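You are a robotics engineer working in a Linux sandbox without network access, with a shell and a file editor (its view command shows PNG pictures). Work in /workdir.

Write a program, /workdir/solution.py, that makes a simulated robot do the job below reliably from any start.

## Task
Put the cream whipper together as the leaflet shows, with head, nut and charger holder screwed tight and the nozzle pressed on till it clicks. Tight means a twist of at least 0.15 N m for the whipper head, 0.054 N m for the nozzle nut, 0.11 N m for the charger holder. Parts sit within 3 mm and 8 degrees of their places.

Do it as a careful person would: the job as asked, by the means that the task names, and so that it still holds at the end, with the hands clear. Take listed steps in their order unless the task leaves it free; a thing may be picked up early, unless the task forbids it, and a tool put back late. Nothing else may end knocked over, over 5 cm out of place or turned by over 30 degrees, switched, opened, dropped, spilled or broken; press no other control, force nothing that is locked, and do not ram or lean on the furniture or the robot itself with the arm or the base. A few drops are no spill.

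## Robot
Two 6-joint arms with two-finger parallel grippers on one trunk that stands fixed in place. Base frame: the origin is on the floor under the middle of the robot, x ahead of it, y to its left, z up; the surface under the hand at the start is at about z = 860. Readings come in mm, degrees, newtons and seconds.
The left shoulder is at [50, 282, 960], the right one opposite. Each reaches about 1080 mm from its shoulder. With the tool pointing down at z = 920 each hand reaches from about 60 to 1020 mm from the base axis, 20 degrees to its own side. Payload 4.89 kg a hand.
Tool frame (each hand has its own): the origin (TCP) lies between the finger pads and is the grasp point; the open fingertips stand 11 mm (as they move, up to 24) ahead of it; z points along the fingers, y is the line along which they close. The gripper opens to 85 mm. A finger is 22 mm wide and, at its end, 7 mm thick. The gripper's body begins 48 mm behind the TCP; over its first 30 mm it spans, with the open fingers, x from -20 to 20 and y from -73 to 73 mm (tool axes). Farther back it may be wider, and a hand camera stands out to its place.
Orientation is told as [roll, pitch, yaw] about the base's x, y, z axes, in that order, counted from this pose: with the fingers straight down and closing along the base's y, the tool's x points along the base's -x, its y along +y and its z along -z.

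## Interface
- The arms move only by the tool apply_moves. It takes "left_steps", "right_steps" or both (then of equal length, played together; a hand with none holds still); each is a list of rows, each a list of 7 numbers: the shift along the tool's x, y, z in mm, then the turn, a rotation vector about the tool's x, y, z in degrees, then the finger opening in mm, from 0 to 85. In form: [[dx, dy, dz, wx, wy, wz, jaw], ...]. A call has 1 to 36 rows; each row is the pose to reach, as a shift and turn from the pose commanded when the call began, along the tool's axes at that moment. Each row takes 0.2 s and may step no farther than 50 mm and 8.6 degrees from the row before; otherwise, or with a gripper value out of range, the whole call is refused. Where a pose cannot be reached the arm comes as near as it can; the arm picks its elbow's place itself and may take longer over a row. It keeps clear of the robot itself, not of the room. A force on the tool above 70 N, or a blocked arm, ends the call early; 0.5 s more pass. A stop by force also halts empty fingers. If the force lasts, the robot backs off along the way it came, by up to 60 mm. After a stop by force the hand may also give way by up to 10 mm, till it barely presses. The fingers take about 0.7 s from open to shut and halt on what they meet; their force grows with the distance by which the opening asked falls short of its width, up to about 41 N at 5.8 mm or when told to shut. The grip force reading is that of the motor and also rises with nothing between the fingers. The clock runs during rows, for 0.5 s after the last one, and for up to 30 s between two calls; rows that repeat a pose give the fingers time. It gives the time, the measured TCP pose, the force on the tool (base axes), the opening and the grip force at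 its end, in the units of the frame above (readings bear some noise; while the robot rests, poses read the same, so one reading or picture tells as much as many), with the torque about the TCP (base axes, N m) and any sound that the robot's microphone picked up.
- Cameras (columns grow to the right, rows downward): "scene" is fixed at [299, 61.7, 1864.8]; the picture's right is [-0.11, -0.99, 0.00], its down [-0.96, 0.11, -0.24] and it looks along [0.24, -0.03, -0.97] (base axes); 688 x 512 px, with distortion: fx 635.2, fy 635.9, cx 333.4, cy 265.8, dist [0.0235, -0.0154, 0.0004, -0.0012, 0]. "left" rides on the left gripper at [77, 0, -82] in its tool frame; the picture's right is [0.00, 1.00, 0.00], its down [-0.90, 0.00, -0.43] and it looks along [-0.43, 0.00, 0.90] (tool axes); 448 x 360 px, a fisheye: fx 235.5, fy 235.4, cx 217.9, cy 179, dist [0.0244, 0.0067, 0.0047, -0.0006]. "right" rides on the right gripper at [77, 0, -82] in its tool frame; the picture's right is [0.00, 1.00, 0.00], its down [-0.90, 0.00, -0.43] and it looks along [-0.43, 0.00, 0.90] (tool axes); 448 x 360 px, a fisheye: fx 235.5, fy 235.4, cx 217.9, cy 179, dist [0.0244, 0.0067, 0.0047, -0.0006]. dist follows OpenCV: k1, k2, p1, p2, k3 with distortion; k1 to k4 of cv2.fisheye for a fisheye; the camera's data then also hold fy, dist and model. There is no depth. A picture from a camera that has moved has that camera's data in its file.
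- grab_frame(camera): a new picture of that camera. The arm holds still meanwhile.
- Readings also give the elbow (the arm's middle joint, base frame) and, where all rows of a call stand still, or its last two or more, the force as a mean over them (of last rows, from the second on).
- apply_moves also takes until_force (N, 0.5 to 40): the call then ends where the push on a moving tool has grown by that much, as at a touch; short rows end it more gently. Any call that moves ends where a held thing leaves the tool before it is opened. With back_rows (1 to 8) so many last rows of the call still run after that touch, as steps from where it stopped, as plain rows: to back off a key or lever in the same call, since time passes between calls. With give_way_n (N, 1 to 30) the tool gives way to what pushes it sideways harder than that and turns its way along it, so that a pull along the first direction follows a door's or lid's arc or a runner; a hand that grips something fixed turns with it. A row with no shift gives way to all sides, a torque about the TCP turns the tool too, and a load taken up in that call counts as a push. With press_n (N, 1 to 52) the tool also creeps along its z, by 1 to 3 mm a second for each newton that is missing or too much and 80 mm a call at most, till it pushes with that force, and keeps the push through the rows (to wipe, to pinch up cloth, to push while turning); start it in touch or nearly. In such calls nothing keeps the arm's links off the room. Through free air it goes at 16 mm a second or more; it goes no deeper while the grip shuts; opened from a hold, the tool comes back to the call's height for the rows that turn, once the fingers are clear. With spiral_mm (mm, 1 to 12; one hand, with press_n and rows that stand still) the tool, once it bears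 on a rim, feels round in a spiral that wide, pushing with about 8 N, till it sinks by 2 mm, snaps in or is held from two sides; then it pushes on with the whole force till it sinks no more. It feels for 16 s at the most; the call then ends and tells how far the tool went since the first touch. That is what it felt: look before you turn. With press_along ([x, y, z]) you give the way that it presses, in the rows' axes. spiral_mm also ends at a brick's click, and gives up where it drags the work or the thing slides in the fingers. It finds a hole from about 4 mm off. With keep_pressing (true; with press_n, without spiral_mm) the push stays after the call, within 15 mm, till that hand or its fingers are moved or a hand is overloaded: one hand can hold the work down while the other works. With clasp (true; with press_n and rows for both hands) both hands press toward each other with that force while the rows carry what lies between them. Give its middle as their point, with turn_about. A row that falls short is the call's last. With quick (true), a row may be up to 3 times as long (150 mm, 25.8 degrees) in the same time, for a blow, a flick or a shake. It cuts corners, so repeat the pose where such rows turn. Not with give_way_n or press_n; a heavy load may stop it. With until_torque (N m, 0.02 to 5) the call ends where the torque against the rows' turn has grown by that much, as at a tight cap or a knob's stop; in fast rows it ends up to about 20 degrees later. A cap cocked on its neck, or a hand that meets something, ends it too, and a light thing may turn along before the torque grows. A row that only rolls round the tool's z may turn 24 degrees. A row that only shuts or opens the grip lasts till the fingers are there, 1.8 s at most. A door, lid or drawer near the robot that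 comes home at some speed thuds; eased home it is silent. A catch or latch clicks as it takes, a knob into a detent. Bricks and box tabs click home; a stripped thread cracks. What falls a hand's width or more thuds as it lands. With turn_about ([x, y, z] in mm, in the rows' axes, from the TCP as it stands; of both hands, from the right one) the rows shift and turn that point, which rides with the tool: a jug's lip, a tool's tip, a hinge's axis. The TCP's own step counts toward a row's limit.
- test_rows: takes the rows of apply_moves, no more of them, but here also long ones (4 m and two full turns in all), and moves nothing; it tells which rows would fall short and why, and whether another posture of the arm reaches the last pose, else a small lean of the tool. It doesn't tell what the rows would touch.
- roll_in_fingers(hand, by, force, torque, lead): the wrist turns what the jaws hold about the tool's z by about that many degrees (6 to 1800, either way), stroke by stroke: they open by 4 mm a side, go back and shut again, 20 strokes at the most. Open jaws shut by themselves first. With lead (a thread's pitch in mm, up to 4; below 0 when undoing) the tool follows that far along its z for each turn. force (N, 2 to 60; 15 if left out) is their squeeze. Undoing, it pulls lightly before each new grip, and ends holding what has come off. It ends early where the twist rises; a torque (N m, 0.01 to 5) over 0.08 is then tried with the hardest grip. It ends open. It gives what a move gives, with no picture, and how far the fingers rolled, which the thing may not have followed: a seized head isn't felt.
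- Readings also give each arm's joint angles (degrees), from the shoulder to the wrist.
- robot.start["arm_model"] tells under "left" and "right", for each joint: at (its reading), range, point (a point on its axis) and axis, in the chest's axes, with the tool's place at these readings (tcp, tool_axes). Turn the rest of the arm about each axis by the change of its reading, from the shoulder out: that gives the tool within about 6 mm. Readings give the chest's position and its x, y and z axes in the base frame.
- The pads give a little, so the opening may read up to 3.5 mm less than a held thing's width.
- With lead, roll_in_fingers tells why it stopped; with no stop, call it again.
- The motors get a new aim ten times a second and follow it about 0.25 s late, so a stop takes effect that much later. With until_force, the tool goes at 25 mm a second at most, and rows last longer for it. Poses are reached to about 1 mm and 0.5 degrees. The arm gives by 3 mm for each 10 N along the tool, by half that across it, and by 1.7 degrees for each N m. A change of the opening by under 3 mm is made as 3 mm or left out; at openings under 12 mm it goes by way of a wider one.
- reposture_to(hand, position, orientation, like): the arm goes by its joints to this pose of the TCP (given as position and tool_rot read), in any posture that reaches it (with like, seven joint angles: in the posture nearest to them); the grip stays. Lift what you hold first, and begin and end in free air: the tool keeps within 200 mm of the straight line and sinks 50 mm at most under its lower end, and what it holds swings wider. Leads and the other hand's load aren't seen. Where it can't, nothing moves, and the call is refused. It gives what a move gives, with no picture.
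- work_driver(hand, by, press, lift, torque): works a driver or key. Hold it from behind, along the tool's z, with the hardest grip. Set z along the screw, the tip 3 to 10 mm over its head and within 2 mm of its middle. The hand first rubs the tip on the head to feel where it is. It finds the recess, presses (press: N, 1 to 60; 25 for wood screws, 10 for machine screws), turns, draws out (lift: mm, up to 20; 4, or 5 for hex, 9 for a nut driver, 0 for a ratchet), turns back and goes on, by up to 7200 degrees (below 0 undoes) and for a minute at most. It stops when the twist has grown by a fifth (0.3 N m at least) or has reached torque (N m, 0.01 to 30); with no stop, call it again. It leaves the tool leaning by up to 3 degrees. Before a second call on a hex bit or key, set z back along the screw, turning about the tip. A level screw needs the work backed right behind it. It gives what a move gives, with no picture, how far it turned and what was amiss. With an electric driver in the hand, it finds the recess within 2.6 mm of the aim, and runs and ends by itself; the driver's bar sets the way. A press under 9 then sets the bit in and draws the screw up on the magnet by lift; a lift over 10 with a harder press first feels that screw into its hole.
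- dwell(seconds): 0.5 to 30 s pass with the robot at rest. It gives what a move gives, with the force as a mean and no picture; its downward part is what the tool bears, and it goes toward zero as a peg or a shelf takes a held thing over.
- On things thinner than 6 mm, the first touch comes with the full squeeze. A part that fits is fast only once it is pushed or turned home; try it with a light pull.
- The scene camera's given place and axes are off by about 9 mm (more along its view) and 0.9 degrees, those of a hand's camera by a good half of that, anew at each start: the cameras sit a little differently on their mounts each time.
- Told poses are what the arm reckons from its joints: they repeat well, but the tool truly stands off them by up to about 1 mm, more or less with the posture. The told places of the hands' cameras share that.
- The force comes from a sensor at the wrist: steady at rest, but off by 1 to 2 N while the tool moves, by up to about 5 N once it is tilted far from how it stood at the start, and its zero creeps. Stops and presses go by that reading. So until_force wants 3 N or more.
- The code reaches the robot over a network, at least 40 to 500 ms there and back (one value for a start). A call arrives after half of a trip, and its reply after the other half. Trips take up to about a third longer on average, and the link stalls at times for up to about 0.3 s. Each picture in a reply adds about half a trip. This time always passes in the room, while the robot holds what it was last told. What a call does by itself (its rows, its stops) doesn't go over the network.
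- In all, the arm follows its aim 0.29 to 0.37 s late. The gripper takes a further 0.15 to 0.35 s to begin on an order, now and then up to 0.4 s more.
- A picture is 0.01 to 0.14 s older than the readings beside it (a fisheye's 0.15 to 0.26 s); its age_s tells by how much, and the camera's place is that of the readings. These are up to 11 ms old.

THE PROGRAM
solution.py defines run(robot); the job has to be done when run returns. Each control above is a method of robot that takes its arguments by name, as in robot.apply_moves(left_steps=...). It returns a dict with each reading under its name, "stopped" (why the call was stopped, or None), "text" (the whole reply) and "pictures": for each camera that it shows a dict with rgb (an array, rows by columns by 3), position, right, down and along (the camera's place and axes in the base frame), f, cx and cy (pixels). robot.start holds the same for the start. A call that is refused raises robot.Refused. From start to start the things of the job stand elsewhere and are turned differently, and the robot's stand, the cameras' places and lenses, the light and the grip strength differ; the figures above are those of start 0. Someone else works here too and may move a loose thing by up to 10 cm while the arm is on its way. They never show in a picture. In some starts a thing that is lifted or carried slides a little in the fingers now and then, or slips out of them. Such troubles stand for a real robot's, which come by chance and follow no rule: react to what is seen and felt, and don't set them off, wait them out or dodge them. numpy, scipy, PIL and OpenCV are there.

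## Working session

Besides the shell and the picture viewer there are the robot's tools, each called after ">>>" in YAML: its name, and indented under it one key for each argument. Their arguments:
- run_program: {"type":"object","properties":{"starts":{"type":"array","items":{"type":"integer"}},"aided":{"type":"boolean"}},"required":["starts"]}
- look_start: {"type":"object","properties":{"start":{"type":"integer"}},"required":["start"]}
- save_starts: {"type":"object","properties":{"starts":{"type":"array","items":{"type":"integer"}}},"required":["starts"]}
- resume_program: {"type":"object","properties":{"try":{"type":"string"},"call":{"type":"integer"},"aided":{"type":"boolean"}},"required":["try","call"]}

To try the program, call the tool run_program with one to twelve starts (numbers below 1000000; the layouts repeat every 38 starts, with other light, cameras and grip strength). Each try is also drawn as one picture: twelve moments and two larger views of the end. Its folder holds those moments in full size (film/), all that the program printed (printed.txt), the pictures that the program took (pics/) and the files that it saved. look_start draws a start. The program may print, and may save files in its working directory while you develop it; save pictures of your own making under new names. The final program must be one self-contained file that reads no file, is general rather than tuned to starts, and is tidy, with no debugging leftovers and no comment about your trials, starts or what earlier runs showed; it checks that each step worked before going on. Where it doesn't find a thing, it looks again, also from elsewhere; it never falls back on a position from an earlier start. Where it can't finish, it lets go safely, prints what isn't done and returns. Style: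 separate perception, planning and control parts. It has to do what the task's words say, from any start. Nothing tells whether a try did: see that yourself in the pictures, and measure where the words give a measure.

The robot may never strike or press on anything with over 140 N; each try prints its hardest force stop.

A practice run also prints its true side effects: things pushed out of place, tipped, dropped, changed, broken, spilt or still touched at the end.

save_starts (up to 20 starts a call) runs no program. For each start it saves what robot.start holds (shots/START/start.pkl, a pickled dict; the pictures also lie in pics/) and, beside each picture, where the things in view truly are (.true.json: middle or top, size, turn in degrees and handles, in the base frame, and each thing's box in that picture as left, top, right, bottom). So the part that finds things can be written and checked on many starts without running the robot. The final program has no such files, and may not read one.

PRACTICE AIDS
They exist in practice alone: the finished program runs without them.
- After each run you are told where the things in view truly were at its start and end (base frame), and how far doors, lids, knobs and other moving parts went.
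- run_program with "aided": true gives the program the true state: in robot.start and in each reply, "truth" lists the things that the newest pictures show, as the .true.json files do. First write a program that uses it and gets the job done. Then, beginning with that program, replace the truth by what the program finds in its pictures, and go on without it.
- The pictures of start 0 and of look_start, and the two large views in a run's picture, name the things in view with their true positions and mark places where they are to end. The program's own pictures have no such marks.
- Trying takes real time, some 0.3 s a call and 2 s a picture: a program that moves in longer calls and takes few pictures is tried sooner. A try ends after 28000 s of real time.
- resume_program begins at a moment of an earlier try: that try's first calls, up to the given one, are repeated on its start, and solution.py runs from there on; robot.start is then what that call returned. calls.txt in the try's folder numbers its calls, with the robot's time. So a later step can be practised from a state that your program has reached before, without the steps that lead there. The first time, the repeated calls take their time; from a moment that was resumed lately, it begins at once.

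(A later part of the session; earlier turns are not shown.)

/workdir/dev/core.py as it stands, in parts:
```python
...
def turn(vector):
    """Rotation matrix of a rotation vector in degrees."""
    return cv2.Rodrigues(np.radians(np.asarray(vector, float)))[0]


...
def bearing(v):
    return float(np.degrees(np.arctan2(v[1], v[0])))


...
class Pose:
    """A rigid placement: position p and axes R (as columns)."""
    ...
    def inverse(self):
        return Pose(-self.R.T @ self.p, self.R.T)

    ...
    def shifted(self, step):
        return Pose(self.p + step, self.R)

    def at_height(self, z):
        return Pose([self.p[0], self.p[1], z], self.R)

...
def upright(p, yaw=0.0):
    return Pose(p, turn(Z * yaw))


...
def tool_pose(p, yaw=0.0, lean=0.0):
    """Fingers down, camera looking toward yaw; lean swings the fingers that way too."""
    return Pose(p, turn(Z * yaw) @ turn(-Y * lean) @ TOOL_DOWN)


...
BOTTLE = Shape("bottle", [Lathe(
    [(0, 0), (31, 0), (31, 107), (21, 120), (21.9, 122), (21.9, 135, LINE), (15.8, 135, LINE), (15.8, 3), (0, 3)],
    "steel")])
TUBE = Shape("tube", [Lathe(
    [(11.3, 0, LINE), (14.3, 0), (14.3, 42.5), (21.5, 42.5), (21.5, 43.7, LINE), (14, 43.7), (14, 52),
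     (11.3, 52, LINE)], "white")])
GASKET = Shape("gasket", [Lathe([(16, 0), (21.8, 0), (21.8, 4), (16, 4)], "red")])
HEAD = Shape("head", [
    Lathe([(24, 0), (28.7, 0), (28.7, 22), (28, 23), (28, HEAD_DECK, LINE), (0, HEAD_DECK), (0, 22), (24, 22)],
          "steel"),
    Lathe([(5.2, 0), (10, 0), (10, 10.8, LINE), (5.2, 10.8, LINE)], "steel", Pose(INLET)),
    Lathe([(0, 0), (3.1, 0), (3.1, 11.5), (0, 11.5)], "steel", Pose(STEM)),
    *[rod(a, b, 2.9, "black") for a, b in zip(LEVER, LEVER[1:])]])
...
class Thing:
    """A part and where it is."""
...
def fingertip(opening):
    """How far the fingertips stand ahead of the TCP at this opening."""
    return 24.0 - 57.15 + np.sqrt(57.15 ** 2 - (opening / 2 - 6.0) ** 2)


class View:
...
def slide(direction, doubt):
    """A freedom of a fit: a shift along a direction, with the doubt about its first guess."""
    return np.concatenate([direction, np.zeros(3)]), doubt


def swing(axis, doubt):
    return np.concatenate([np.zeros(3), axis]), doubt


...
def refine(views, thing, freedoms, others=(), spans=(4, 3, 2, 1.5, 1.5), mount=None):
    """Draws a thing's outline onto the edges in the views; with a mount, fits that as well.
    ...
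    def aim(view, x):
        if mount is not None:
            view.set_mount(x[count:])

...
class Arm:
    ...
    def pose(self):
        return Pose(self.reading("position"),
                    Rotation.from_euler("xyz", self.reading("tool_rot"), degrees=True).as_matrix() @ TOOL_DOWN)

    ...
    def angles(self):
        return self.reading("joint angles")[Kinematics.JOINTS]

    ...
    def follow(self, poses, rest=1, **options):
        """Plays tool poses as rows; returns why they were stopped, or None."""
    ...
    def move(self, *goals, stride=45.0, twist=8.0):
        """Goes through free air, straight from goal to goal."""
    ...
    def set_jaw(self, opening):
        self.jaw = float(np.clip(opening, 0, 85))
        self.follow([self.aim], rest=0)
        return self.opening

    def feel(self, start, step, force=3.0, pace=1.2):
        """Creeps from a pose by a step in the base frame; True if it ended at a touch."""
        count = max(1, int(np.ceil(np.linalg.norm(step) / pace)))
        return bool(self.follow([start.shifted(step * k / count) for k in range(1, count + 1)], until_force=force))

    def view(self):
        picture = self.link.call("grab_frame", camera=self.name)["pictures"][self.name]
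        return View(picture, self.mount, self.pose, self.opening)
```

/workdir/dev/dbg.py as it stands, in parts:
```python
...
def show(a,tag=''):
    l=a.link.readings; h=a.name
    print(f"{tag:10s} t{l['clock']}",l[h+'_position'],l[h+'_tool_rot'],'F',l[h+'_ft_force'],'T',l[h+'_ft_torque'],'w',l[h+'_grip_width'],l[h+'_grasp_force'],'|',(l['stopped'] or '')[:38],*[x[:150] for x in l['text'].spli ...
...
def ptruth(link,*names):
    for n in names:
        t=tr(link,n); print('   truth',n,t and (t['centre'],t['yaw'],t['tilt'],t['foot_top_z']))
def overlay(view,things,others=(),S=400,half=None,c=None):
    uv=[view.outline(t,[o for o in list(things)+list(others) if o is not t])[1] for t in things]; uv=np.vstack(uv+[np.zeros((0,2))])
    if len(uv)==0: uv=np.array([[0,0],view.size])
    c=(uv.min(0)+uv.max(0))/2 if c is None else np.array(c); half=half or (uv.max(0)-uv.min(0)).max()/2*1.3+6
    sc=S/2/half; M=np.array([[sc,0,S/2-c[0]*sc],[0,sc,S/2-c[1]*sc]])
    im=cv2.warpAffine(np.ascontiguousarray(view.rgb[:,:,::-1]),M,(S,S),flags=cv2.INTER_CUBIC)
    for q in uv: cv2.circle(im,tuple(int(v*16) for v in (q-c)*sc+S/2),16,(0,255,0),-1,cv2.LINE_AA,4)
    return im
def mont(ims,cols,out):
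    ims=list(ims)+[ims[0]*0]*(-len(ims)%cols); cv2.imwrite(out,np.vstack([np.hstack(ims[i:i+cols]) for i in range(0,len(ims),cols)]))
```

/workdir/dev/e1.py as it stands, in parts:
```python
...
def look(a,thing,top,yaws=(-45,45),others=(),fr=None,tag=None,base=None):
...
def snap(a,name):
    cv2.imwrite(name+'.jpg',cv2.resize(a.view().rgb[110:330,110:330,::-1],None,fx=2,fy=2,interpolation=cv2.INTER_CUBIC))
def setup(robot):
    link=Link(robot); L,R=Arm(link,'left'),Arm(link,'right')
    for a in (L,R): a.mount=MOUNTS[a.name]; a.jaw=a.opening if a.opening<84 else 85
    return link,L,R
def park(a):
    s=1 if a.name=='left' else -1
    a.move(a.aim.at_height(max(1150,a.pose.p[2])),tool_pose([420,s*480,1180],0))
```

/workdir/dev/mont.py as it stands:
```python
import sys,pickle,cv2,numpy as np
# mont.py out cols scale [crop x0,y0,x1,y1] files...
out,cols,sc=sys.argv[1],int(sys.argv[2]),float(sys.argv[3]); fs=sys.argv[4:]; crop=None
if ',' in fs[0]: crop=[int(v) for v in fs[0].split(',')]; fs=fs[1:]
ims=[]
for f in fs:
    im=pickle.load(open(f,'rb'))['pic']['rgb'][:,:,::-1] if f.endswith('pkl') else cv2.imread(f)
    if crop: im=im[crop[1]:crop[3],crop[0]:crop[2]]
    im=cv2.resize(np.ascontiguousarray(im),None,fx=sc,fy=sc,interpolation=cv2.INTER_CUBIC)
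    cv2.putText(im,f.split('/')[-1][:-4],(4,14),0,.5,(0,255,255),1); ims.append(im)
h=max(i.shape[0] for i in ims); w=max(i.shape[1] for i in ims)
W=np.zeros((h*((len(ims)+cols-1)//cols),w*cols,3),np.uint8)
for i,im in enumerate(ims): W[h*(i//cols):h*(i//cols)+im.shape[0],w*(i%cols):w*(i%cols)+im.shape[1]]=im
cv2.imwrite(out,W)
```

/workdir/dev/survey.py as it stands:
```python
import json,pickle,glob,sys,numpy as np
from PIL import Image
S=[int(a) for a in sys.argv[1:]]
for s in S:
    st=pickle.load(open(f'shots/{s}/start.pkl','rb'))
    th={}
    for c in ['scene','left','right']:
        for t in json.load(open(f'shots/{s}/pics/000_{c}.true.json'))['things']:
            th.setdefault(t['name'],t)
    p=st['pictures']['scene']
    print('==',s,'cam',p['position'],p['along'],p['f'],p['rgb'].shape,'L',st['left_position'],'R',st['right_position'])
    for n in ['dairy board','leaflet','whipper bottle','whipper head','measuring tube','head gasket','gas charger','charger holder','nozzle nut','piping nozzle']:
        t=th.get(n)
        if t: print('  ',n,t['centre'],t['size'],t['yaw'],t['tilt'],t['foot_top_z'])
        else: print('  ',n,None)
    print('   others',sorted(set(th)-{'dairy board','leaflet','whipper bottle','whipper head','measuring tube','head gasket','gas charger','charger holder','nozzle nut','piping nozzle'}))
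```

```bash
cd /workdir && cat src/a_shapes.py src/b_view.py
```

```text
"""Puts the cream whipper together: tube, gasket, head, nut, nozzle, charger, holder.

Lengths are in mm, angles in degrees, forces in N, torques in N m.
"""
import cv2
import numpy as np
from scipy.spatial.transform import Rotation

# ======================================================================================
# Geometry
# ======================================================================================

X, Y, Z = np.eye(3)
TOOL_DOWN = np.diag([-1.0, 1.0, -1.0])


def unit(v):
    v = np.asarray(v, float)
    return v / (np.linalg.norm(v, axis=-1, keepdims=True) + 1e-12)


def turn(vector):
    """Rotation matrix of a rotation vector in degrees."""
    return cv2.Rodrigues(np.radians(np.asarray(vector, float)))[0]


def turn_vector(matrix):
    return Rotation.from_matrix(matrix).as_rotvec(degrees=True)


def heading(angle):
    return np.array([np.cos(np.radians(angle)), np.sin(np.radians(angle)), 0.0])


def bearing(v):
    return float(np.degrees(np.arctan2(v[1], v[0])))


def wrap(angle, period=360.0):
    return (angle + period / 2) % period - period / 2


def flat_distance(a, b):
    return float(np.hypot(a[0] - b[0], a[1] - b[1]))


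class Pose:
    """A rigid placement: position p and axes R (as columns)."""

    def __init__(self, p=(0, 0, 0), R=np.eye(3)):
        self.p, self.R = np.array(p, float), np.array(R, float)

    def __matmul__(self, other):
        return Pose(self.p + self.R @ other.p, self.R @ other.R)

    def inverse(self):
        return Pose(-self.R.T @ self.p, self.R.T)

    def to_world(self, points):
        return np.asarray(points, float) @ self.R.T + self.p

    def to_local(self, points):
        return (np.asarray(points, float) - self.p) @ self.R

    def shifted(self, step):
        return Pose(self.p + step, self.R)

    def at_height(self, z):
        return Pose([self.p[0], self.p[1], z], self.R)

    def turned(self, vector, pivot):
        R = turn(vector)
        return Pose(pivot + R @ (self.p - pivot), R @ self.R)

    @property
    def axis(self):
        return self.R[:, 2]

    @property
    def yaw(self):
        return bearing(self.R[:, 0])


def upright(p, yaw=0.0):
    return Pose(p, turn(Z * yaw))


def along(p, axis):
    """Pose at p whose z is the given axis."""
    z = unit(axis)
    y = unit(np.cross(z, Z if abs(z[2]) < 0.9 else X))
    return Pose(p, np.column_stack([np.cross(y, z), y, z]))


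def tool_pose(p, yaw=0.0, lean=0.0):
    """Fingers down, camera looking toward yaw; lean swings the fingers that way too."""
    return Pose(p, turn(Z * yaw) @ turn(-Y * lean) @ TOOL_DOWN)


# ======================================================================================
# The parts, as solids of revolution
# ======================================================================================

class Lathe:
    """Outline (radius, height[, shows as a line]) run anticlockwise, spun about its z."""

    CELL, SKIN = 0.2, 2

    def __init__(self, outline, material, place=Pose()):
        self.material, self.place = material, place
        self.corners = np.array([c[:2] for c in outline], float)
        self.lined = np.array([len(c) > 2 for c in outline])
        self.sides = np.roll(self.corners, -1, axis=0) - self.corners
        self.normals = unit(self.sides[:, ::-1] * [1, -1])
        self.radius, self.top = self.corners.max(axis=0)
        mask = np.zeros((int(self.top / self.CELL) + 4, int(self.radius / self.CELL) + 4), np.uint8)
        cv2.fillPoly(mask, [np.round(self.corners / self.CELL + [0, 1]).astype(np.int32)], 1)
        self.solid = cv2.erode(mask, np.ones((2 * self.SKIN + 1,) * 2, np.uint8)) > 0

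    def blocks(self, points, eye):
        """Which of the points this solid hides from the eye (all in its own frame)."""
        middle = Z * self.top / 2
        reach = np.hypot(self.radius, self.top / 2)
        way = unit(eye - points)
        nearest = ((middle - points) * way).sum(axis=1)
        miss = np.linalg.norm(points + way * nearest[:, None] - middle, axis=1)
        near = (miss < reach) & (nearest > -reach)
        hidden = np.zeros(len(points), bool)
        if near.any():
            steps = np.maximum(nearest[near] - reach, 0.7)[:, None] + reach * 2 * np.linspace(0, 1, 48) ** 1.6
            q = points[near, None] + way[near, None] * steps[..., None]
            row = np.clip(q[..., 2] / self.CELL + 1.5, 0, self.solid.shape[0] - 1).astype(int)
            col = np.minimum(np.hypot(q[..., 0], q[..., 1]) / self.CELL + 0.5, self.solid.shape[1] - 1)
            hidden[near] = self.solid[row, col.astype(int)].any(axis=1)
        return hidden

    def edges(self, eye, gap):
        """Points and tangents of the contour and of the lined rims, as seen from the eye."""
        points, tangents = [], []
        off, toward = np.hypot(eye[0], eye[1]) + 1e-6, np.arctan2(eye[1], eye[0])
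        for i, (r, z) in enumerate(self.corners):
            if r <= 0:
                continue
            count = max(10, int(2 * np.pi * r / gap))
            a = toward + (np.arange(count) + 0.5) * 2 * np.pi / count
            sight = np.column_stack([off * np.cos(a - toward) - r, np.full(count, eye[2] - z)])
            before, after = sight @ self.normals[i - 1] > 0, sight @ self.normals[i] > 0
            a = a[(before | after) if self.lined[i] else (before != after)]
            points.append(np.column_stack([r * np.cos(a), r * np.sin(a), np.full(len(a), z)]))
            tangents.append(np.column_stack([-np.sin(a), np.cos(a), 0 * a]))
            dr, dz = self.sides[i]
            cosine = (r + dr / dz * (eye[2] - z)) / off if dz > 0.9 else 1.0
            if abs(cosine) < 1:
                count = max(1, int(round(np.hypot(dr, dz) / gap)))
                share = (np.arange(count)[:, None] + 0.5) / count
                for a in toward + np.arccos(cosine) * np.array([1, -1]):
                    out = np.array([np.cos(a), np.sin(a), 0.0])
                    points.append(out * r + Z * z + share * (out * dr + Z * dz))
                    tangents.append(np.tile(unit(out * dr + Z * dz), (count, 1)))
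        return np.vstack(points), np.vstack(tangents)


class Shape:
    """A part: lathes in one frame, with its foot at the origin and z up as it is fitted."""

    def __init__(self, name, lathes):
        self.name, self.lathes = name, lathes
        self.radius, self.height = lathes[0].radius, lathes[0].top

    def hides(self, points, eye):
        hidden = np.zeros(len(points), bool)
        for lathe in self.lathes:
            hidden |= lathe.blocks(lathe.place.to_local(points), lathe.place.to_local(eye))
        return hidden

    def edges(self, eye, gap):
        found = [(lathe.place, *lathe.edges(lathe.place.to_local(eye), gap)) for lathe in self.lathes]
        points = np.vstack([place.to_world(p) for place, p, _ in found])
        tangents = np.vstack([t @ place.R.T for place, _, t in found])
        seen = ~self.hides(points, eye)
        return points[seen], tangents[seen]


def rod(start, end, radius, material):
    span = np.subtract(end, start)
    length = np.linalg.norm(span)
    return Lathe([(0, 0), (radius, 0), (radius, length), (0, length)], material, along(start, span))


LINE = True
HEAD_DECK = 30.0
INLET = np.array([14.3, 0.0, HEAD_DECK])
STEM = np.array([-16.5, 0.0, HEAD_DECK])
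LEVER = [(0, 9, 29), (0, 16, 41), (0, 33, 39), (0, 43, 15)]

BOTTLE = Shape("bottle", [Lathe(
    [(0, 0), (31, 0), (31, 107), (21, 120), (21.9, 122), (21.9, 135, LINE), (15.8, 135, LINE), (15.8, 3), (0, 3)],
    "steel")])
TUBE = Shape("tube", [Lathe(
    [(11.3, 0, LINE), (14.3, 0), (14.3, 42.5), (21.5, 42.5), (21.5, 43.7, LINE), (14, 43.7), (14, 52),
     (11.3, 52, LINE)], "white")])
GASKET = Shape("gasket", [Lathe([(16, 0), (21.8, 0), (21.8, 4), (16, 4)], "red")])
HEAD = Shape("head", [
    Lathe([(24, 0), (28.7, 0), (28.7, 22), (28, 23), (28, HEAD_DECK, LINE), (0, HEAD_DECK), (0, 22), (24, 22)],
          "steel"),
    Lathe([(5.2, 0), (10, 0), (10, 10.8, LINE), (5.2, 10.8, LINE)], "steel", Pose(INLET)),
    Lathe([(0, 0), (3.1, 0), (3.1, 11.5), (0, 11.5)], "steel", Pose(STEM)),
    *[rod(a, b, 2.9, "black") for a, b in zip(LEVER, LEVER[1:])]])
NUT = Shape("nut", [Lathe(
    [(3.6, 0, LINE), (9.2, 0, LINE), (9.2, 15, LINE), (4, 15), (4, 25), (0, 25), (0, 13), (3.6, 13)], "steel")])
NOZZLE = Shape("nozzle", [Lathe(
    [(4.2, 0, LINE), (7, 0), (7, 11), (8.1, 14), (8.1, 23.5), (3.3, 38), (0, 38), (0, 12), (4.2, 12)], "white")])
CHARGER = Shape("charger", [Lathe(
    [(0, 0), (3.9, 0), (3.9, 10.5), (8.7, 19.5), (8.7, 56.3), (7.5, 60.7), (4.4, 63.8), (0, 65)], "gold")])
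HOLDER = Shape("holder", [Lathe(
    [(11, 0, LINE), (14, 0), (14.3, 70), (10, 75), (0, 75), (0, 71), (11, 71)], "black")])


class Thing:
    """A part and where it is."""

    def __init__(self, shape, pose):
        self.shape, self.pose = shape, pose

    @property
    def middle(self):
        return self.pose.p + self.pose.axis * self.shape.height / 2

    @property
    def standing(self):
        return self.pose.axis[2] > 0.9


# ======================================================================================
# Perception
# ======================================================================================

def fingertip(opening):
    """How far the fingertips stand ahead of the TCP at this opening."""
    return 24.0 - 57.15 + np.sqrt(57.15 ** 2 - (opening / 2 - 6.0) ** 2)


class View:
    """One picture with its camera model; mount corrects the told place of the camera."""

    def __init__(self, picture, mount=np.zeros(6), tool=None, opening=85.0):
        self.rgb, self.tool, self.opening = picture["rgb"], tool, opening
        u, _, v = np.linalg.svd(np.column_stack([picture["right"], picture["down"], picture["along"]]))
        self.told = Pose(picture["position"], u @ v)
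        self.focal = np.array([picture["f"], picture.get("fy", picture["f"])])
        self.centre = np.array([picture["cx"], picture["cy"]])
        self.dist = np.array(picture.get("dist", np.zeros(5)), float)
        self.fisheye = picture.get("model") == "fisheye"
        self.size = np.array(self.rgb.shape[1::-1])
        self.set_mount(mount)
        red, green, blue = cv2.split(cv2.GaussianBlur(self.rgb.astype(np.float32), (0, 0), 0.6))
        self.tones = cv2.merge([(red + green + blue) / 3, 1.3 * (red - blue), 1.3 * (red - 2 * green + blue) / 2])

    def set_mount(self, mount):
        self.camera = self.told @ Pose(mount[:3], turn(mount[3:]))

    def project(self, points):
        q, k = self.camera.to_local(points), self.dist
        if self.fisheye:
            off = np.hypot(q[..., 0], q[..., 1]) + 1e-9
            a = np.arctan2(off, q[..., 2])
            bent = a * np.polyval([k[3], k[2], k[1], k[0], 1], a * a)
            return q[..., :2] * (bent / off)[..., None] * self.focal + self.centre
        x, y = q[..., 0] / q[..., 2], q[..., 1] / q[..., 2]
        r2 = x * x + y * y
        gain = np.polyval([k[4], k[1], k[0], 1], r2)
        return np.stack([x * gain + 2 * k[2] * x * y + k[3] * (r2 + 2 * x * x),
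                         y * gain + 2 * k[3] * x * y + k[2] * (r2 + 2 * y * y)], axis=-1) * self.focal + self.centre

    def pixel_size(self, point):
        return float(np.linalg.norm(point - self.camera.p) / self.focal[0])

    def in_picture(self, pixels):
        return np.all((pixels > 4) & (pixels < self.size - 5), axis=-1)

    def behind_hand(self, points):
        """Which points the camera's own gripper hides."""
        hidden = np.zeros(len(points), bool)
        if self.tool is None:
            return hidden
        half, tip = self.opening / 2, fingertip(self.opening)
        boxes = [((-21, -75, -90), (21, 75, -46))]
        for side in (1, -1):
            for depth, inner, outer, front, back in ((12, half - 1, half + 9, tip + 1, tip - 45),
                                                     (20, min(half, 12) - 1, half + 32, tip - 37, -60)):
                low, high = sorted((side * inner, side * outer))
                boxes.append(((-depth, low, back), (depth, high, front)))
        eye = self.tool.to_local(self.camera.p)
        way = self.tool.to_local(points) - eye + 1e-9
        for low, high in boxes:
            a, b = (low - eye) / way, (high - eye) / way
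            enter, leave = np.minimum(a, b).max(axis=1), np.maximum(a, b).min(axis=1)
            hidden |= (enter < leave) & (enter < 1) & (leave > 0)
        return hidden

    def outline(self, thing, others=(), gap=2.5):
        """Visible edge points of a thing: base frame, pixels, and normals in the picture."""
        pose = thing.pose
        points, tangents = thing.shape.edges(pose.to_local(self.camera.p), gap * self.pixel_size(thing.middle))
        points, tangents = pose.to_world(points), tangents @ pose.R.T
        pixels = self.project(points)
        seen = self.in_picture(pixels) & ~self.behind_hand(points)
        for other in others:
            seen &= ~other.shape.hides(other.pose.to_local(points), other.pose.to_local(self.camera.p))
        points, pixels = points[seen], pixels[seen]
        way = unit(self.project(points + 0.1 * tangents[seen]) - pixels)
        return points, pixels, way[:, ::-1] * [-1, 1]

    def nearest_edges(self, pixels, normals, span):
        """Distance along each normal to the best edge within the span, and its strength (0 to 1)."""
        offsets = np.arange(-span - 0.75, span + 0.76, 0.25)
        line = pixels[:, None] + normals[:, None] * offsets[None, :, None]
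        sideways = (normals[:, ::-1] * [-1, 1])[:, None]
        tones = sum(cv2.remap(self.tones, (line + k * sideways).astype(np.float32), None, cv2.INTER_CUBIC,
                              borderMode=cv2.BORDER_REPLICATE) for k in (-1, 0, 1)) / 3
        slope = np.linalg.norm(tones[:, 4:] - tones[:, :-4], axis=2)
        left, middle, right, offsets = slope[:, :-2], slope[:, 1:-1], slope[:, 2:], offsets[3:-3]
        merit = np.minimum(middle, 25) * np.exp(-0.7 * (offsets / span) ** 2) * (middle >= left) * (middle > right)
        best = np.arange(len(pixels)), merit.argmax(axis=1)
        fine = (left[best] - right[best]) / np.minimum(left[best] - 2 * middle[best] + right[best], -1e-6) / 8
        strength = np.clip((middle[best] - 2.5) / 12, 0, 1) * (merit[best] > 0)
        return (offsets[best[1]] + np.clip(fine, -0.2, 0.2)), strength


def slide(direction, doubt):
    """A freedom of a fit: a shift along a direction, with the doubt about its first guess."""
    return np.concatenate([direction, np.zeros(3)]), doubt


def swing(axis, doubt):
    return np.concatenate([np.zeros(3), axis]), doubt


MOUNT_DOUBT = np.array([5.0, 5.0, 7.0, 0.5, 0.5, 0.5])


def refine(views, thing, freedoms, others=(), spans=(4, 3, 2, 1.5, 1.5), mount=None):
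    """Draws a thing's outline onto the edges in the views; with a mount, fits that as well.

    Returns the thing, the share of its outline that lies on edges in each view, and the mount.
    """
    twists = np.array([twist for twist, _ in freedoms])
    doubts = np.array([doubt for _, doubt in freedoms], float)
    count, values = len(twists), np.zeros(len(twists))
    if mount is not None:
        doubts, values = np.concatenate([doubts, MOUNT_DOUBT]), np.concatenate([values, mount])
    stiffness = np.diag(1.0 / doubts ** 2)

    def placed(x):
        move = x[:count] @ twists
        return thing.pose.turned(move[3:], thing.middle).shifted(move[:3])

    def aim(view, x):
        if mount is not None:
            view.set_mount(x[count:])

    for span in spans:
        normal_matrix, gradient, shares = stiffness.copy(), -stiffness @ values, []
        pose = placed(values)
        for view in views:
            aim(view, values)
            points, pixels, normals = view.outline(Thing(thing.shape, pose), others)
            if len(points) < 6:
                shares.append(0.0)
                continue
            offsets, strength = view.nearest_edges(pixels, normals, span)
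            shares.append(float(np.mean(strength * np.exp(-0.5 * (offsets / 0.7) ** 2))))
            weights, local, columns = strength / (1 + (offsets / (0.3 * span)) ** 2), pose.to_local(points), []
            for nudge in 0.01 * np.eye(len(values)):
                aim(view, values + nudge)
                moved = view.project(placed(values + nudge).to_world(local))
                columns.append(((moved - pixels) * normals).sum(axis=1) / 0.01)
            jacobian = np.column_stack(columns)
            normal_matrix += jacobian.T @ (jacobian * weights[:, None])
            gradient += jacobian.T @ (weights * offsets)
        values = values + np.linalg.solve(normal_matrix, gradient)
    for view in views:
        aim(view, values)
    return Thing(thing.shape, placed(values)), np.array(shares), values[count:]
```

```bash
cd /workdir && cat src/d_kin.py src/f_arm.py dev/dbg.py dev/e1.py dev/x.py dev/build.py
```

```text
# ======================================================================================
# Planning
# ======================================================================================

class Kinematics:
    """An arm's chain of joints, to tell what it can reach and how its wrist has to wind."""

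    JOINTS = [0, 1, 3, 4, 5, 6]
    MARGIN = np.array([5, 5, 14, 5, 5, 6])

    def __init__(self, model, chest):
        self.rest = np.array(model["at"], float)[self.JOINTS]
        self.limits = np.array(model["range"], float)[self.JOINTS]
        self.points = chest.to_world(np.array(model["point"], float)[self.JOINTS])
        self.axes = unit(np.array(model["axis"], float)[self.JOINTS]) @ chest.R.T
        self.tool = chest @ Pose(model["tcp"], Rotation.from_matrix(np.transpose(model["tool_axes"])).as_matrix())

    def forward(self, angles):
        """The tool's pose, and a point on each joint's axis with that axis."""
        R, p, points, axes = np.eye(3), np.zeros(3), [], []
        for point, axis, angle in zip(self.points, self.axes, angles - self.rest):
            points.append(p + R @ point)
            axes.append(R @ axis)
            R = R @ turn(axis * angle)
            p = points[-1] - R @ point
        return Pose(p, R) @ self.tool, np.array(points), np.array(axes)

    def solve(self, goal):
        """Joint angles for a tool pose in the working posture, or None."""
        angles = self.rest.copy()
        angles[0] += self.axes[0, 2] * wrap(bearing(goal.p - self.points[0]) - bearing(self.tool.p - self.points[0]))
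        tool, _, axes = self.forward(angles)
        angles[5] += np.sign(axes[5] @ tool.axis) * turn_vector(tool.R.T @ goal.R)[2]
        for _ in range(25):
            tool, points, axes = self.forward(angles)
            error = np.concatenate([(goal.p - tool.p) / 300, cv2.Rodrigues(goal.R @ tool.R.T)[0].ravel()])
            if np.linalg.norm(error) < 1e-4:
                angles[5] = wrap(angles[5])
                inside = (angles > self.limits[:, 0] + self.MARGIN) & (angles < self.limits[:, 1] - self.MARGIN)
                return angles if inside.all() and 20 < angles[4] < 160 else None
            jacobian = np.vstack([np.cross(axes, tool.p - points).T / 300, axes.T])
            step = np.linalg.solve(jacobian.T @ jacobian + 1e-4 * np.eye(6), jacobian.T @ error)
            angles = angles + np.degrees(step * min(1.0, 0.5 / np.abs(step).max()))
        return None

    def path(self, start, angles, goal, stride, twist):
        """Tool poses on the straight line to the goal, turned the way the joints can follow."""
        target = self.solve(goal)
        if target is None:
            return None
        slack = turn_vector(self.forward(angles)[0].R.T @ start.R)
        shares = np.linspace(0, 1, 13)
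        turns = Rotation.from_matrix([self.forward(angles + s * (target - angles))[0].R for s in shares])
        fastest = np.degrees((turns[:-1].inv() * turns[1:]).magnitude()).max() * 12 + np.linalg.norm(slack)
        count = int(max(1, np.ceil(np.linalg.norm(goal.p - start.p) / stride), np.ceil(fastest / twist)))
        return [Pose(start.p + s * (goal.p - start.p),
                     self.forward(angles + s * (target - angles))[0].R @ turn((1 - s) * slack))
                for s in np.arange(1, count) / count] + [goal]


# ======================================================================================
# Control
# ======================================================================================

class Setback(Exception):
    """A step did not work out; it may be tried again."""


class Link:
    """The robot and its newest readings."""

    def __init__(self, robot):
        self.robot, self.readings = robot, dict(robot.start)

    def call(self, control, **arguments):
        try:
            reply = getattr(self.robot, control)(**arguments)
        except self.robot.Refused as refusal:
            raise Setback(f"{control} was refused: {refusal}") from refusal
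        self.readings.update(reply)
        return reply


class Arm:
    """Moves, grips and takes pictures with one arm."""

    MAX_ROWS = 36

    def __init__(self, link, name):
        self.link, self.name = link, name
        chest = Pose(link.readings["chest position"], np.transpose(link.readings["chest axes"]))
        self.kinematics = Kinematics(link.readings["arm_model"][name], chest)
        self.jaw, self.aim = 85.0, self.pose
        self.mount = np.zeros(6)

    def reading(self, what):
        return np.array(self.link.readings[f"{self.name}_{what}"], float)

    @property
    def pose(self):
        return Pose(self.reading("position"),
                    Rotation.from_euler("xyz", self.reading("tool_rot"), degrees=True).as_matrix() @ TOOL_DOWN)

    @property
    def angles(self):
        return self.reading("joint angles")[Kinematics.JOINTS]

    @property
    def opening(self):
        return float(self.reading("grip_width"))

    def reaches(self, pose):
        return self.kinematics.solve(pose) is not None

    def follow(self, poses, rest=1, **options):
        """Plays tool poses as rows; returns why they were stopped, or None."""
        count = self.MAX_ROWS - rest
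        for first in range(0, len(poses), count):
            batch, base = poses[first:first + count], self.aim.inverse()
            rows = [[*map(float, step.p), *map(float, turn_vector(step.R)), self.jaw]
                    for step in (base @ pose for pose in batch + batch[-1:] * rest)]
            stopped = self.link.call("apply_moves", **{f"{self.name}_steps": rows}, **options)["stopped"]
            self.aim = self.pose if stopped or "press_n" in options else batch[-1]
            if stopped:
                return stopped
        return None

    def move(self, *goals, stride=45.0, twist=8.0):
        """Goes through free air, straight from goal to goal."""
        poses, start, angles = [], self.aim, self.angles
        for goal in goals:
            leg = self.kinematics.path(start, angles, goal, stride, twist)
            if leg is None:
                raise Setback(f"the {self.name} arm can't reach there")
            poses, start, angles = poses + leg, goal, self.kinematics.solve(goal)
        stopped = self.follow(poses)
        for _ in range(3):
            miss = goals[-1].inverse() @ self.pose
            off, askew = np.linalg.norm(miss.p), np.linalg.norm(turn_vector(miss.R))
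            if stopped or off > 10 or askew > 5:
                raise Setback(f"the {self.name} arm was held up: {stopped}")
            if off < 1.3 and askew < 0.8:
                self.aim = self.aim @ Pose(0.3 * miss.p, turn(0.3 * turn_vector(miss.R)))
                break
            self.aim = self.pose
            stopped = self.follow([goals[-1]])

    def set_jaw(self, opening):
        self.jaw = float(np.clip(opening, 0, 85))
        self.follow([self.aim], rest=0)
        return self.opening

    def feel(self, start, step, force=3.0, pace=1.2):
        """Creeps from a pose by a step in the base frame; True if it ended at a touch."""
        count = max(1, int(np.ceil(np.linalg.norm(step) / pace)))
        return bool(self.follow([start.shifted(step * k / count) for k in range(1, count + 1)], until_force=force))

    def view(self):
        picture = self.link.call("grab_frame", camera=self.name)["pictures"][self.name]
        return View(picture, self.mount, self.pose, self.opening)

import pickle
np.set_printoptions(precision=2,suppress=True,linewidth=200)
NAMES={'bottle':'whipper bottle','tube':'measuring tube','gasket':'head gasket','head':'whipper head','nut':'nozzle nut','nozzle':'piping nozzle','charger':'gas charger','holder':'charger holder'}
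def show(a,tag=''):
    l=a.link.readings; h=a.name
    print(f"{tag:10s} t{l['clock']}",l[h+'_position'],l[h+'_tool_rot'],'F',l[h+'_ft_force'],'T',l[h+'_ft_torque'],'w',l[h+'_grip_width'],l[h+'_grasp_force'],'|',(l['stopped'] or '')[:38],*[x[:150] for x in l['text'].split('\n') if not x.startswith(('left','right','chest','clock','stopped'))])
def tr(link,name):
    for t in link.readings.get('truth') or []:
        if t['name']==NAMES[name]: return t
def ptruth(link,*names):
    for n in names:
        t=tr(link,n); print('   truth',n,t and (t['centre'],t['yaw'],t['tilt'],t['foot_top_z']))
def overlay(view,things,others=(),S=400,half=None,c=None):
    uv=[view.outline(t,[o for o in list(things)+list(others) if o is not t])[1] for t in things]; uv=np.vstack(uv+[np.zeros((0,2))])
    if len(uv)==0: uv=np.array([[0,0],view.size])
    c=(uv.min(0)+uv.max(0))/2 if c is None else np.array(c); half=half or (uv.max(0)-uv.min(0)).max()/2*1.3+6
    sc=S/2/half; M=np.array([[sc,0,S/2-c[0]*sc],[0,sc,S/2-c[1]*sc]])
    im=cv2.warpAffine(np.ascontiguousarray(view.rgb[:,:,::-1]),M,(S,S),flags=cv2.INTER_CUBIC)
    for q in uv: cv2.circle(im,tuple(int(v*16) for v in (q-c)*sc+S/2),16,(0,255,0),-1,cv2.LINE_AA,4)
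    return im
def mont(ims,cols,out):
    ims=list(ims)+[ims[0]*0]*(-len(ims)%cols); cv2.imwrite(out,np.vstack([np.hstack(ims[i:i+cols]) for i in range(0,len(ims),cols)]))
MOUNTS={'left':np.array([.79,-1.07,-9.1,-.41,.59,.31]),'right':np.array([2.35,-2.95,-3.55,.17,-.28,-.17])}
def over(a,goal,z=1090):
    a.move(*([a.aim.at_height(z)] if a.pose.p[2]<z-1 else []),goal.at_height(max(z,goal.p[2])),goal)
def look(a,thing,top,yaws=(-45,45),others=(),fr=None,tag=None,base=None):
    vs=[]; b=bearing(thing.pose.p-a.kinematics.points[0]) if base is None else base
    for i,y in enumerate(yaws):
        g=tool_pose([*thing.middle[:2],top+35],b+y)
        over(a,g) if i==0 else a.move(g)
        vs.append(a.view())
    t,s,_=refine(vs,thing,fr or [slide(X,5),slide(Y,5),slide(Z,.5)],others)
    print('look',thing.shape.name,t.pose.p,round(t.pose.yaw,1),s); mont([overlay(v,[t],others) for v in vs],len(vs),f'{tag or thing.shape.name}.jpg')
    return t
def snap(a,name):
    cv2.imwrite(name+'.jpg',cv2.resize(a.view().rgb[110:330,110:330,::-1],None,fx=2,fy=2,interpolation=cv2.INTER_CUBIC))
def setup(robot):
    link=Link(robot); L,R=Arm(link,'left'),Arm(link,'right')
    for a in (L,R): a.mount=MOUNTS[a.name]; a.jaw=a.opening if a.opening<84 else 85
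    return link,L,R
def park(a):
    s=1 if a.name=='left' else -1
    a.move(a.aim.at_height(max(1150,a.pose.p[2])),tool_pose([420,s*480,1180],0))
def run(robot):
    link,L,R=setup(robot); L.jaw=56.
    k=upright([586.02,216.2,890])
    def st(tag):
        L.view(); t=tr(link,'gasket'); print(tag,'w',L.opening,L.reading('grasp_force'),'ring above tip',round(t['centre'][2]-(L.pose.p[2]-fingertip(L.opening)),1),t['centre'],t['size'],t['tilt'])
    for w,dz,n in ((41,-6,12),(41,-6,1),(39,-6,12)):
        g=tool_pose(k.p+Z*(dz+fingertip(w)),0); L.move(g)
        L.set_jaw(w); st('grip')
        print(L.follow([g.shifted(Z*20*i/n) for i in range(1,n+1)])); st('up')
        link.call('dwell',seconds=2); st('wait')
        print(L.follow([g.shifted(Z*10),g])); L.set_jaw(56)
    L.move(g.shifted(Z*20)); L.set_jaw(20); kk=look(L,Thing(GASKET,k),894,yaws=(0,),base=0).pose
    g=tool_pose(kk.p+Y*17+Z*(.7+24),0); L.move(g.shifted(Z*10),g); show(L,'at'); L.set_jaw(0); show(L,'pinch'); snap(L,'p0'); st('pinch')
    print(L.follow([g.shifted(Z*10),g.shifted(Z*20)])); st('up'); snap(L,'p1'); link.call('dwell',seconds=2); st('wait')
    print(L.follow([g.shifted(Z*10),g.shifted(Z*7)])); L.set_jaw(16); st('open'); snap(L,'p2')
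import sys,glob
src=''.join(open(f).read() for f in sorted(glob.glob('/workdir/src/*.py')))
open('/workdir/dev/core.py','w').write(src)
for f in sys.argv[1:]: src+='\n'+open('/workdir/dev/'+f).read()
open('/workdir/solution.py','w').write(src.rstrip('\n')+'\n')
```

View /workdir/start0/pics/000_scene.png

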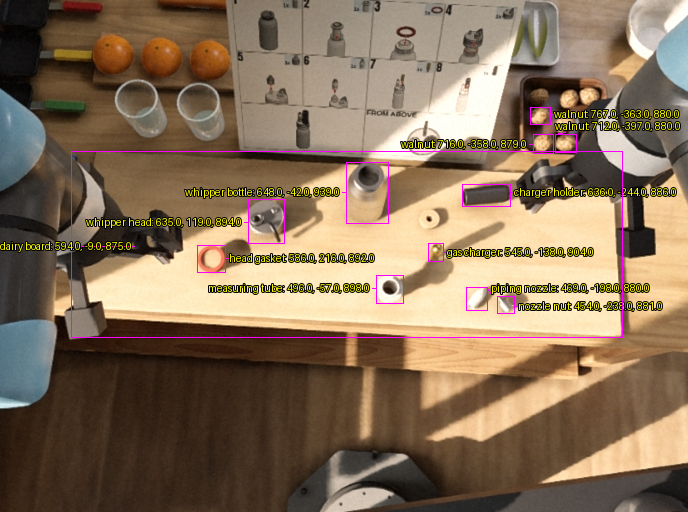

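```bash
cd /workdir && cat runs/011_start0/printed.txt | head -60; cat runs/006_start0/calls.txt | tail -60; python3 dev/survey.py 0; nproc; free -g
```

```text
grip w 41.6 1.0 ring above tip 8.5 [587.0, 217.0, 892.0] [44.0, 44.0, 4.0] 0
None
up w 41.6 0.2 ring above tip 8.7 [587.0, 216.0, 912.0] [44.0, 44.0, 4.0] 0
wait w 41.6 0.7 ring above tip 8.7 [587.0, 216.0, 912.0] [44.0, 44.0, 4.0] 0
None
grip w 41.6 0.5 ring above tip 8.4 [587.0, 216.0, 892.0] [44.0, 44.0, 4.0] 0
None
up w 41.6 0.6 ring above tip 6.7 [587.0, 216.0, 910.0] [44.0, 44.0, 4.0] 0
wait w 41.6 0.9 ring above tip 6.5 [587.0, 216.0, 910.0] [44.0, 44.0, 4.0] 0
None
grip w 38.9 0.4 ring above tip 8.0 [587.0, 216.0, 892.0] [44.0, 44.0, 4.0] 0
None
up w 38.9 0.1 ring above tip -12.0 [586.0, 216.0, 892.0] [44.0, 44.0, 4.0] 0
wait w 38.9 0.0 ring above tip -12.0 [586.0, 216.0, 892.0] [44.0, 44.0, 4.0] 0
None
look gasket [586.46 216.51 889.87] 0.0 [0.93]
at         t230.1 [586.1, 233.4, 915.1] [0.1, -0.2, 0.0] F [-0.1, -0.8, -0.1] T [0.12, 0.01, -0.02] w 19.6 0.1 | 
pinch      t231.4 [586.2, 233.3, 915.0] [0.1, 0.3, 0.0] F [-0.6, -1.0, 0.6] T [0.14, -0.06, -0.03] w 9.2 40.9 | 
pinch w 9.2 40.9 ring above tip 1.0 [586.0, 217.0, 892.0] [44.0, 44.0, 4.0] 0
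None
up w 9.2 40.4 ring above tip 1.6 [587.0, 217.0, 912.0] [44.0, 44.0, 4.0] 0
wait w 9.2 40.7 ring above tip 1.7 [587.0, 217.0, 912.0] [44.0, 44.0, 4.0] 0
None
open w 16.3 0.1 ring above tip -5.7 [587.0, 218.0, 892.0] [44.0, 44.0, 4.0] 0
94 157.2 s apply_moves
95 158.5 s apply_moves
96 159.9 s apply_moves
97 161.3 s apply_moves
98 161.4 s grab_frame
99 165.0 s apply_moves
100 165.1 s grab_frame
101 166.6 s apply_moves
102 169.8 s apply_moves
103 172.0 s apply_moves
104 173.3 s apply_moves
105 174.7 s apply_moves
106 176.1 s apply_moves
107 176.2 s grab_frame
108 179.8 s apply_moves
109 179.9 s grab_frame
110 182.0 s apply_moves
111 183.8 s apply_moves
112 185.1 s apply_moves
113 186.5 s apply_moves
114 187.9 s apply_moves
115 190.0 s apply_moves
116 190.1 s grab_frame
117 192.2 s apply_moves
118 194.7 s apply_moves
119 196.1 s apply_moves
120 197.5 s apply_moves
121 198.8 s apply_moves
122 200.2 s apply_moves
123 200.3 s grab_frame
124 205.6 s apply_moves
125 207.4 s apply_moves
126 208.8 s apply_moves
127 208.9 s grab_frame
128 210.9 s apply_moves
129 212.3 s apply_moves
130 215.4 s apply_moves
131 217.4 s apply_moves
132 218.8 s apply_moves
133 220.1 s apply_moves
134 221.5 s apply_moves
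135 221.6 s grab_frame
136 225.2 s apply_moves
137 225.4 s grab_frame
138 226.9 s apply_moves
139 228.4 s apply_moves
140 229.8 s apply_moves
141 231.2 s apply_moves
142 232.5 s apply_moves
143 234.7 s apply_moves
144 234.8 s grab_frame
145 237.1 s apply_moves
146 239.2 s apply_moves
147 240.6 s apply_moves
148 242.0 s apply_moves
149 243.3 s apply_moves
150 244.7 s apply_moves
151 244.8 s grab_frame
152 249.1 s apply_moves
153 249.2 s grab_frame
== 0 cam [ 299.    61.7 1864.8] [ 0.2375 -0.0271 -0.971 ] 635.2 (512, 688, 3) L [499.9, 253.9, 1241.3] R [508.5, -235.6, 1222.2]
   dairy board [594.0, -9.0, 875.0] [880.0, 270.0, 30.0] -101.0 0 [860.0, 890.0]
   leaflet None
   whipper bottle [648.0, -42.0, 939.0] [62.0, 62.0, 135.0] -42.0 0 [872.0, 1007.0]
   whipper head [635.0, 119.0, 894.0] [58.0, 74.0, 44.0] 113.0 0 [872.0, 916.0]
   measuring tube [496.0, -57.0, 898.0] [43.0, 43.0, 52.0] -6.0 0 [872.0, 924.0]
   head gasket [586.0, 216.0, 892.0] [44.0, 44.0, 4.0] -101.0 0 [890.0, 894.0]
   gas charger [545.0, -138.0, 904.0] [18.0, 17.0, 65.0] -82.0 0 [872.0, 937.0]
   charger holder [636.0, -244.0, 886.0] [29.0, 29.0, 75.0] -3.0 90 [872.0, 901.0]
   nozzle nut [454.0, -238.0, 881.0] [19.0, 19.0, 25.0] 27.0 90 [872.0, 891.0]
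   piping nozzle [469.0, -198.0, 880.0] [16.0, 16.0, 38.0] 129.0 90 [872.0, 888.0]
   others ['walnut']
2
               total        used        free      shared  buff/cache   available
Mem:               3           0           3           0           0           3
Swap:              0           0           0
```

```bash
cd /workdir
cat > dev/x.py <<'E'
def run(robot):
    link,L,R=setup(robot); L.jaw=56.
    k=upright([586.4,216.5,890])
    L.move(L.aim.shifted(Z*30)); L.set_jaw(20)
    g=tool_pose(k.p+Y*16.8+Z*(.7+24),0); L.move(g.shifted(Z*10),g); L.set_jaw(0); show(L,'pinch')
    rel=L.pose.inverse()@k
    L.move(g.at_height(1090))
    b=look(R,Thing(BOTTLE,upright([648,-42,872])),1020,yaws=(0,70),others=[Thing(TUBE,upright([648,-42,965]))]); park(R)
    v=L.view(); t,s,_=refine([v],Thing(GASKET,L.pose@rel),[slide(X,2),slide(Y,2)]); print('inhand',(L.pose.inverse()@t.pose).p,rel.p,s); mont([overlay(v,[t])],1,'inhand.jpg')
    rel=L.pose.inverse()@t.pose
    goal=upright([*b.pose.p[:2],1017.6])@rel.inverse()
    L.move(goal.at_height(1090),goal.shifted(Z*8),goal); show(L,'over'); snap(L,'g0'); ptruth(link,'gasket','tube','bottle')
    L.set_jaw(16); snap(L,'g1'); ptruth(link,'gasket')
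    L.move(goal.shifted(Z*40)); L.set_jaw(85); snap(L,'g2'); ptruth(link,'gasket','tube','bottle')
    h=look(L,Thing(HEAD,upright([635-8*np.cos(np.radians(203)),119-8*np.sin(np.radians(203)),872],113)),916,fr=[slide(X,5),slide(Y,5),swing(Z,8)])
    g=tool_pose(h.pose.p+Z*(8+fingertip(58)),h.pose.yaw-90); L.move(g.shifted(Z*50),g); L.set_jaw(0); show(L,'head')
    rel=L.pose.inverse()@h.pose
    L.move(g.at_height(1080))
    goal=tool_pose([0,0,0],150); goal=goal.shifted(np.array([*b.pose.p[:2],1012])-(goal@rel).p)
    L.move(goal.at_height(1080),goal.shifted(Z*10),goal); show(L,'above')
    print(L.feel(goal,-Z*12,force=5)); show(L,'touch'); print('foot',(L.pose@rel).p)
    for i in range(10):
        a=L.aim
        L.follow([a@Pose(R=turn(Z*10*k)) for k in range(1,4)],press_n=15,until_torque=.3); show(L,f'turn{i}'); print('foot',(L.pose@rel).p[2].round(1),L.angles[5])
        if link.readings['stopped']: break
    L.view(); ptruth(link,'head','bottle','gasket')
E
python3 dev/build.py dbg.py e1.py x.py
```

```text
(no output)
```

>>> resume_program:
  try: "runs/006_start0"
  call: 114
  aided: true

```text
start 0: the program crashed; ended at 228 s after 25 calls; force stops 0; side effects: cw head is still touched; picture: runs/012_start0/film.png
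truly, at the start (base frame, mm): whipper bottle middle [648.0, -42.0, 939.0], turned -42.0 degrees; measuring tube middle [496.0, -57.0, 898.0], turned -6.0 degrees; head gasket middle [586.0, 216.0, 892.0], turned -101.0 degrees; gas charger middle [545.0, -138.0, 904.0], turned -82.0 degrees; whipper head middle [635.0, 119.0, 894.0], turned 113.0 degrees; nozzle nut middle [454.0, -238.0, 881.0], turned 27.0 degrees; piping nozzle middle [469.0, -198.0, 880.0], turned 129.0 degrees; charger holder middle [636.0, -244.0, 886.0], turned -3.0 degrees; walnut middle [716.0, -358.0, 879.0], turned 132.0 degrees; walnut middle [712.0, -397.0, 880.0], turned 86.0 degrees; dairy board middle [594.0, -9.0, 875.0], turned -101.0 degrees; walnut middle [707.0, -436.0, 880.0], turned 101.0 degrees; walnut middle [767.0, -363.0, 880.0], turned 111.0 degrees
truly, at the end (base frame, mm): whipper bottle middle [648.0, -42.0, 939.0], turned -42.0 degrees; measuring tube middle [648.0, -41.0, 991.0], turned -6.0 degrees; head gasket middle [649.0, -41.0, 1011.0], turned -108.0 degrees; gas charger middle [545.0, -138.0, 904.0], turned -82.0 degrees; whipper head middle [634.0, 119.0, 1075.0], turned 113.0 degrees; nozzle nut middle [452.0, -235.0, 881.0], turned 118.0 degrees; piping nozzle middle [468.0, -199.0, 880.0], turned -138.0 degrees; charger holder middle [641.0, -244.0, 886.0], turned 1.0 degrees; dairy board middle [594.0, -9.0, 875.0], turned -101.0 degrees; juice glass middle [835.0, 205.0, 903.0], turned 79.0 degrees; leaflet middle [834.0, -70.0, 993.0], turned -101.0 degrees; juice glass middle [854.0, 303.0, 903.0], turned 79.0 degrees; orange half middle [965.0, 271.0, 892.0], turned 79.0 degrees; breakfast board middle [963.0, 260.0, 867.0], turned 79.0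 degrees; walnut middle [707.0, -436.0, 880.0], turned 101.0 degrees; hazelnut cup middle [684.0, -625.0, 898.0], turned -131.0 degrees
pinch      t193.7 [586.6, 233.2, 914.4] [0.2, -0.1, -0.3] F [-0.5, -0.5, -0.4] T [0.07, -0.06, 0.0] w 9.7 40.4 | 
look bottle [648.03 -41.59 871.51] 0.0 [0.5  0.57]
inhand [  0.66 -16.61  24.34] [  0.16 -16.79  24.34] [0.89]
over       t209.3 [648.7, -25.7, 1041.6] [0.2, -0.2, -0.3] F [-0.2, -0.8, 0.0] T [0.11, -0.01, -0.01] w 9.7 40.2 | 
   truth gasket ([648.0, -42.0, 1020.0], -103.0, 0, [1018.0, 1022.0])
   truth tube ([648.0, -41.0, 991.0], -6.0, 0, [965.0, 1017.0])
   truth bottle ([648.0, -42.0, 939.0], -42.0, 0, [872.0, 1007.0])
   truth gasket ([649.0, -41.0, 1011.0], -108.0, 0, [1009.0, 1013.0])
   truth gasket ([649.0, -41.0, 1011.0], -108.0, 0, [1009.0, 1013.0])
   truth tube ([648.0, -41.0, 991.0], -6.0, 0, [965.0, 1017.0])
   truth bottle ([648.0, -42.0, 939.0], -42.0, 0, [872.0, 1007.0])
look head [642.44 121.86 872.  ] 113.4 [0.54 0.59]
head       t226.2 [642.5, 122.0, 899.1] [0.2, 0.0, 23.2] F [-0.2, -0.4, 0.2] T [0.05, 0.0, 0.0] w 58.0 40.7 | 
Traceback (most recent call last):
  File "solution.py", line 613, in run
    L.move(goal.at_height(1080),goal.shifted(Z*10),goal); show(L,'above')
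    ~~~~~~^^^^^^^^^^^^^^^^^^^^^^^^^^^^^^^^^^^^^^^^^^^^^^
  File "solution.py", line 520, in move
    raise Setback(f"the {self.name} arm can't reach there")
<run_path>.Setback: the left arm can't reach there
```

```bash
cd /workdir && tail -3 runs/012_start0/calls.txt && python3 dev/mont.py dev/a.jpg 3 1 runs/012_start0/g0.jpg runs/012_start0/g1.jpg runs/012_start0/g2.jpg
cat > dev/x.py <<'E'
def run(robot):
    link,L,R=setup(robot); L.jaw=0.
    rel=tool_pose([642.5, 122.0, 899.1],23.2).inverse()@upright([642.44,121.86,872],113.4)
    goal=tool_pose([0,0,0],120); goal=goal.shifted(np.array([648.03,-41.59,1012])-(goal@rel).p)
    L.move(goal.at_height(1080),goal.shifted(Z*10),goal); show(L,'above')
    print(L.feel(goal,-Z*12,force=5)); show(L,'touch'); print('foot',(L.pose@rel).p)
    for stroke in range(3):
        for i in range(11):
            a=L.aim
            if L.angles[5]<-135: break
            L.follow([a@Pose(R=turn(Z*10*k)) for k in range(1,4)],press_n=15,until_torque=.3); show(L,f'turn{i}'); print('foot',(L.pose@rel).p[2].round(1),L.angles[5])
            if link.readings['stopped']: break
        if link.readings['stopped']: break
        hd=L.pose@rel; L.set_jaw(85); ptruth(link,'head'); a=L.aim
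        g=tool_pose([648.03,-41.59,a.p[2]],bearing(-a.R[:,0])+ (330 if stroke==0 else 270)); print(bearing(-a.R[:,0]))
        g=tool_pose([648.03,-41.59,a.p[2]],bearing(-a.R[:,0])+180)
        L.move(a.shifted(Z*45),g.shifted(Z*45),g); L.set_jaw(0); show(L,'regrip'); rel=L.pose.inverse()@hd
    L.view(); ptruth(link,'head','bottle','gasket')
E
python3 dev/build.py dbg.py e1.py x.py
```

```text
137 224.0 s apply_moves
138 226.2 s apply_moves
139 228.2 s apply_moves
```

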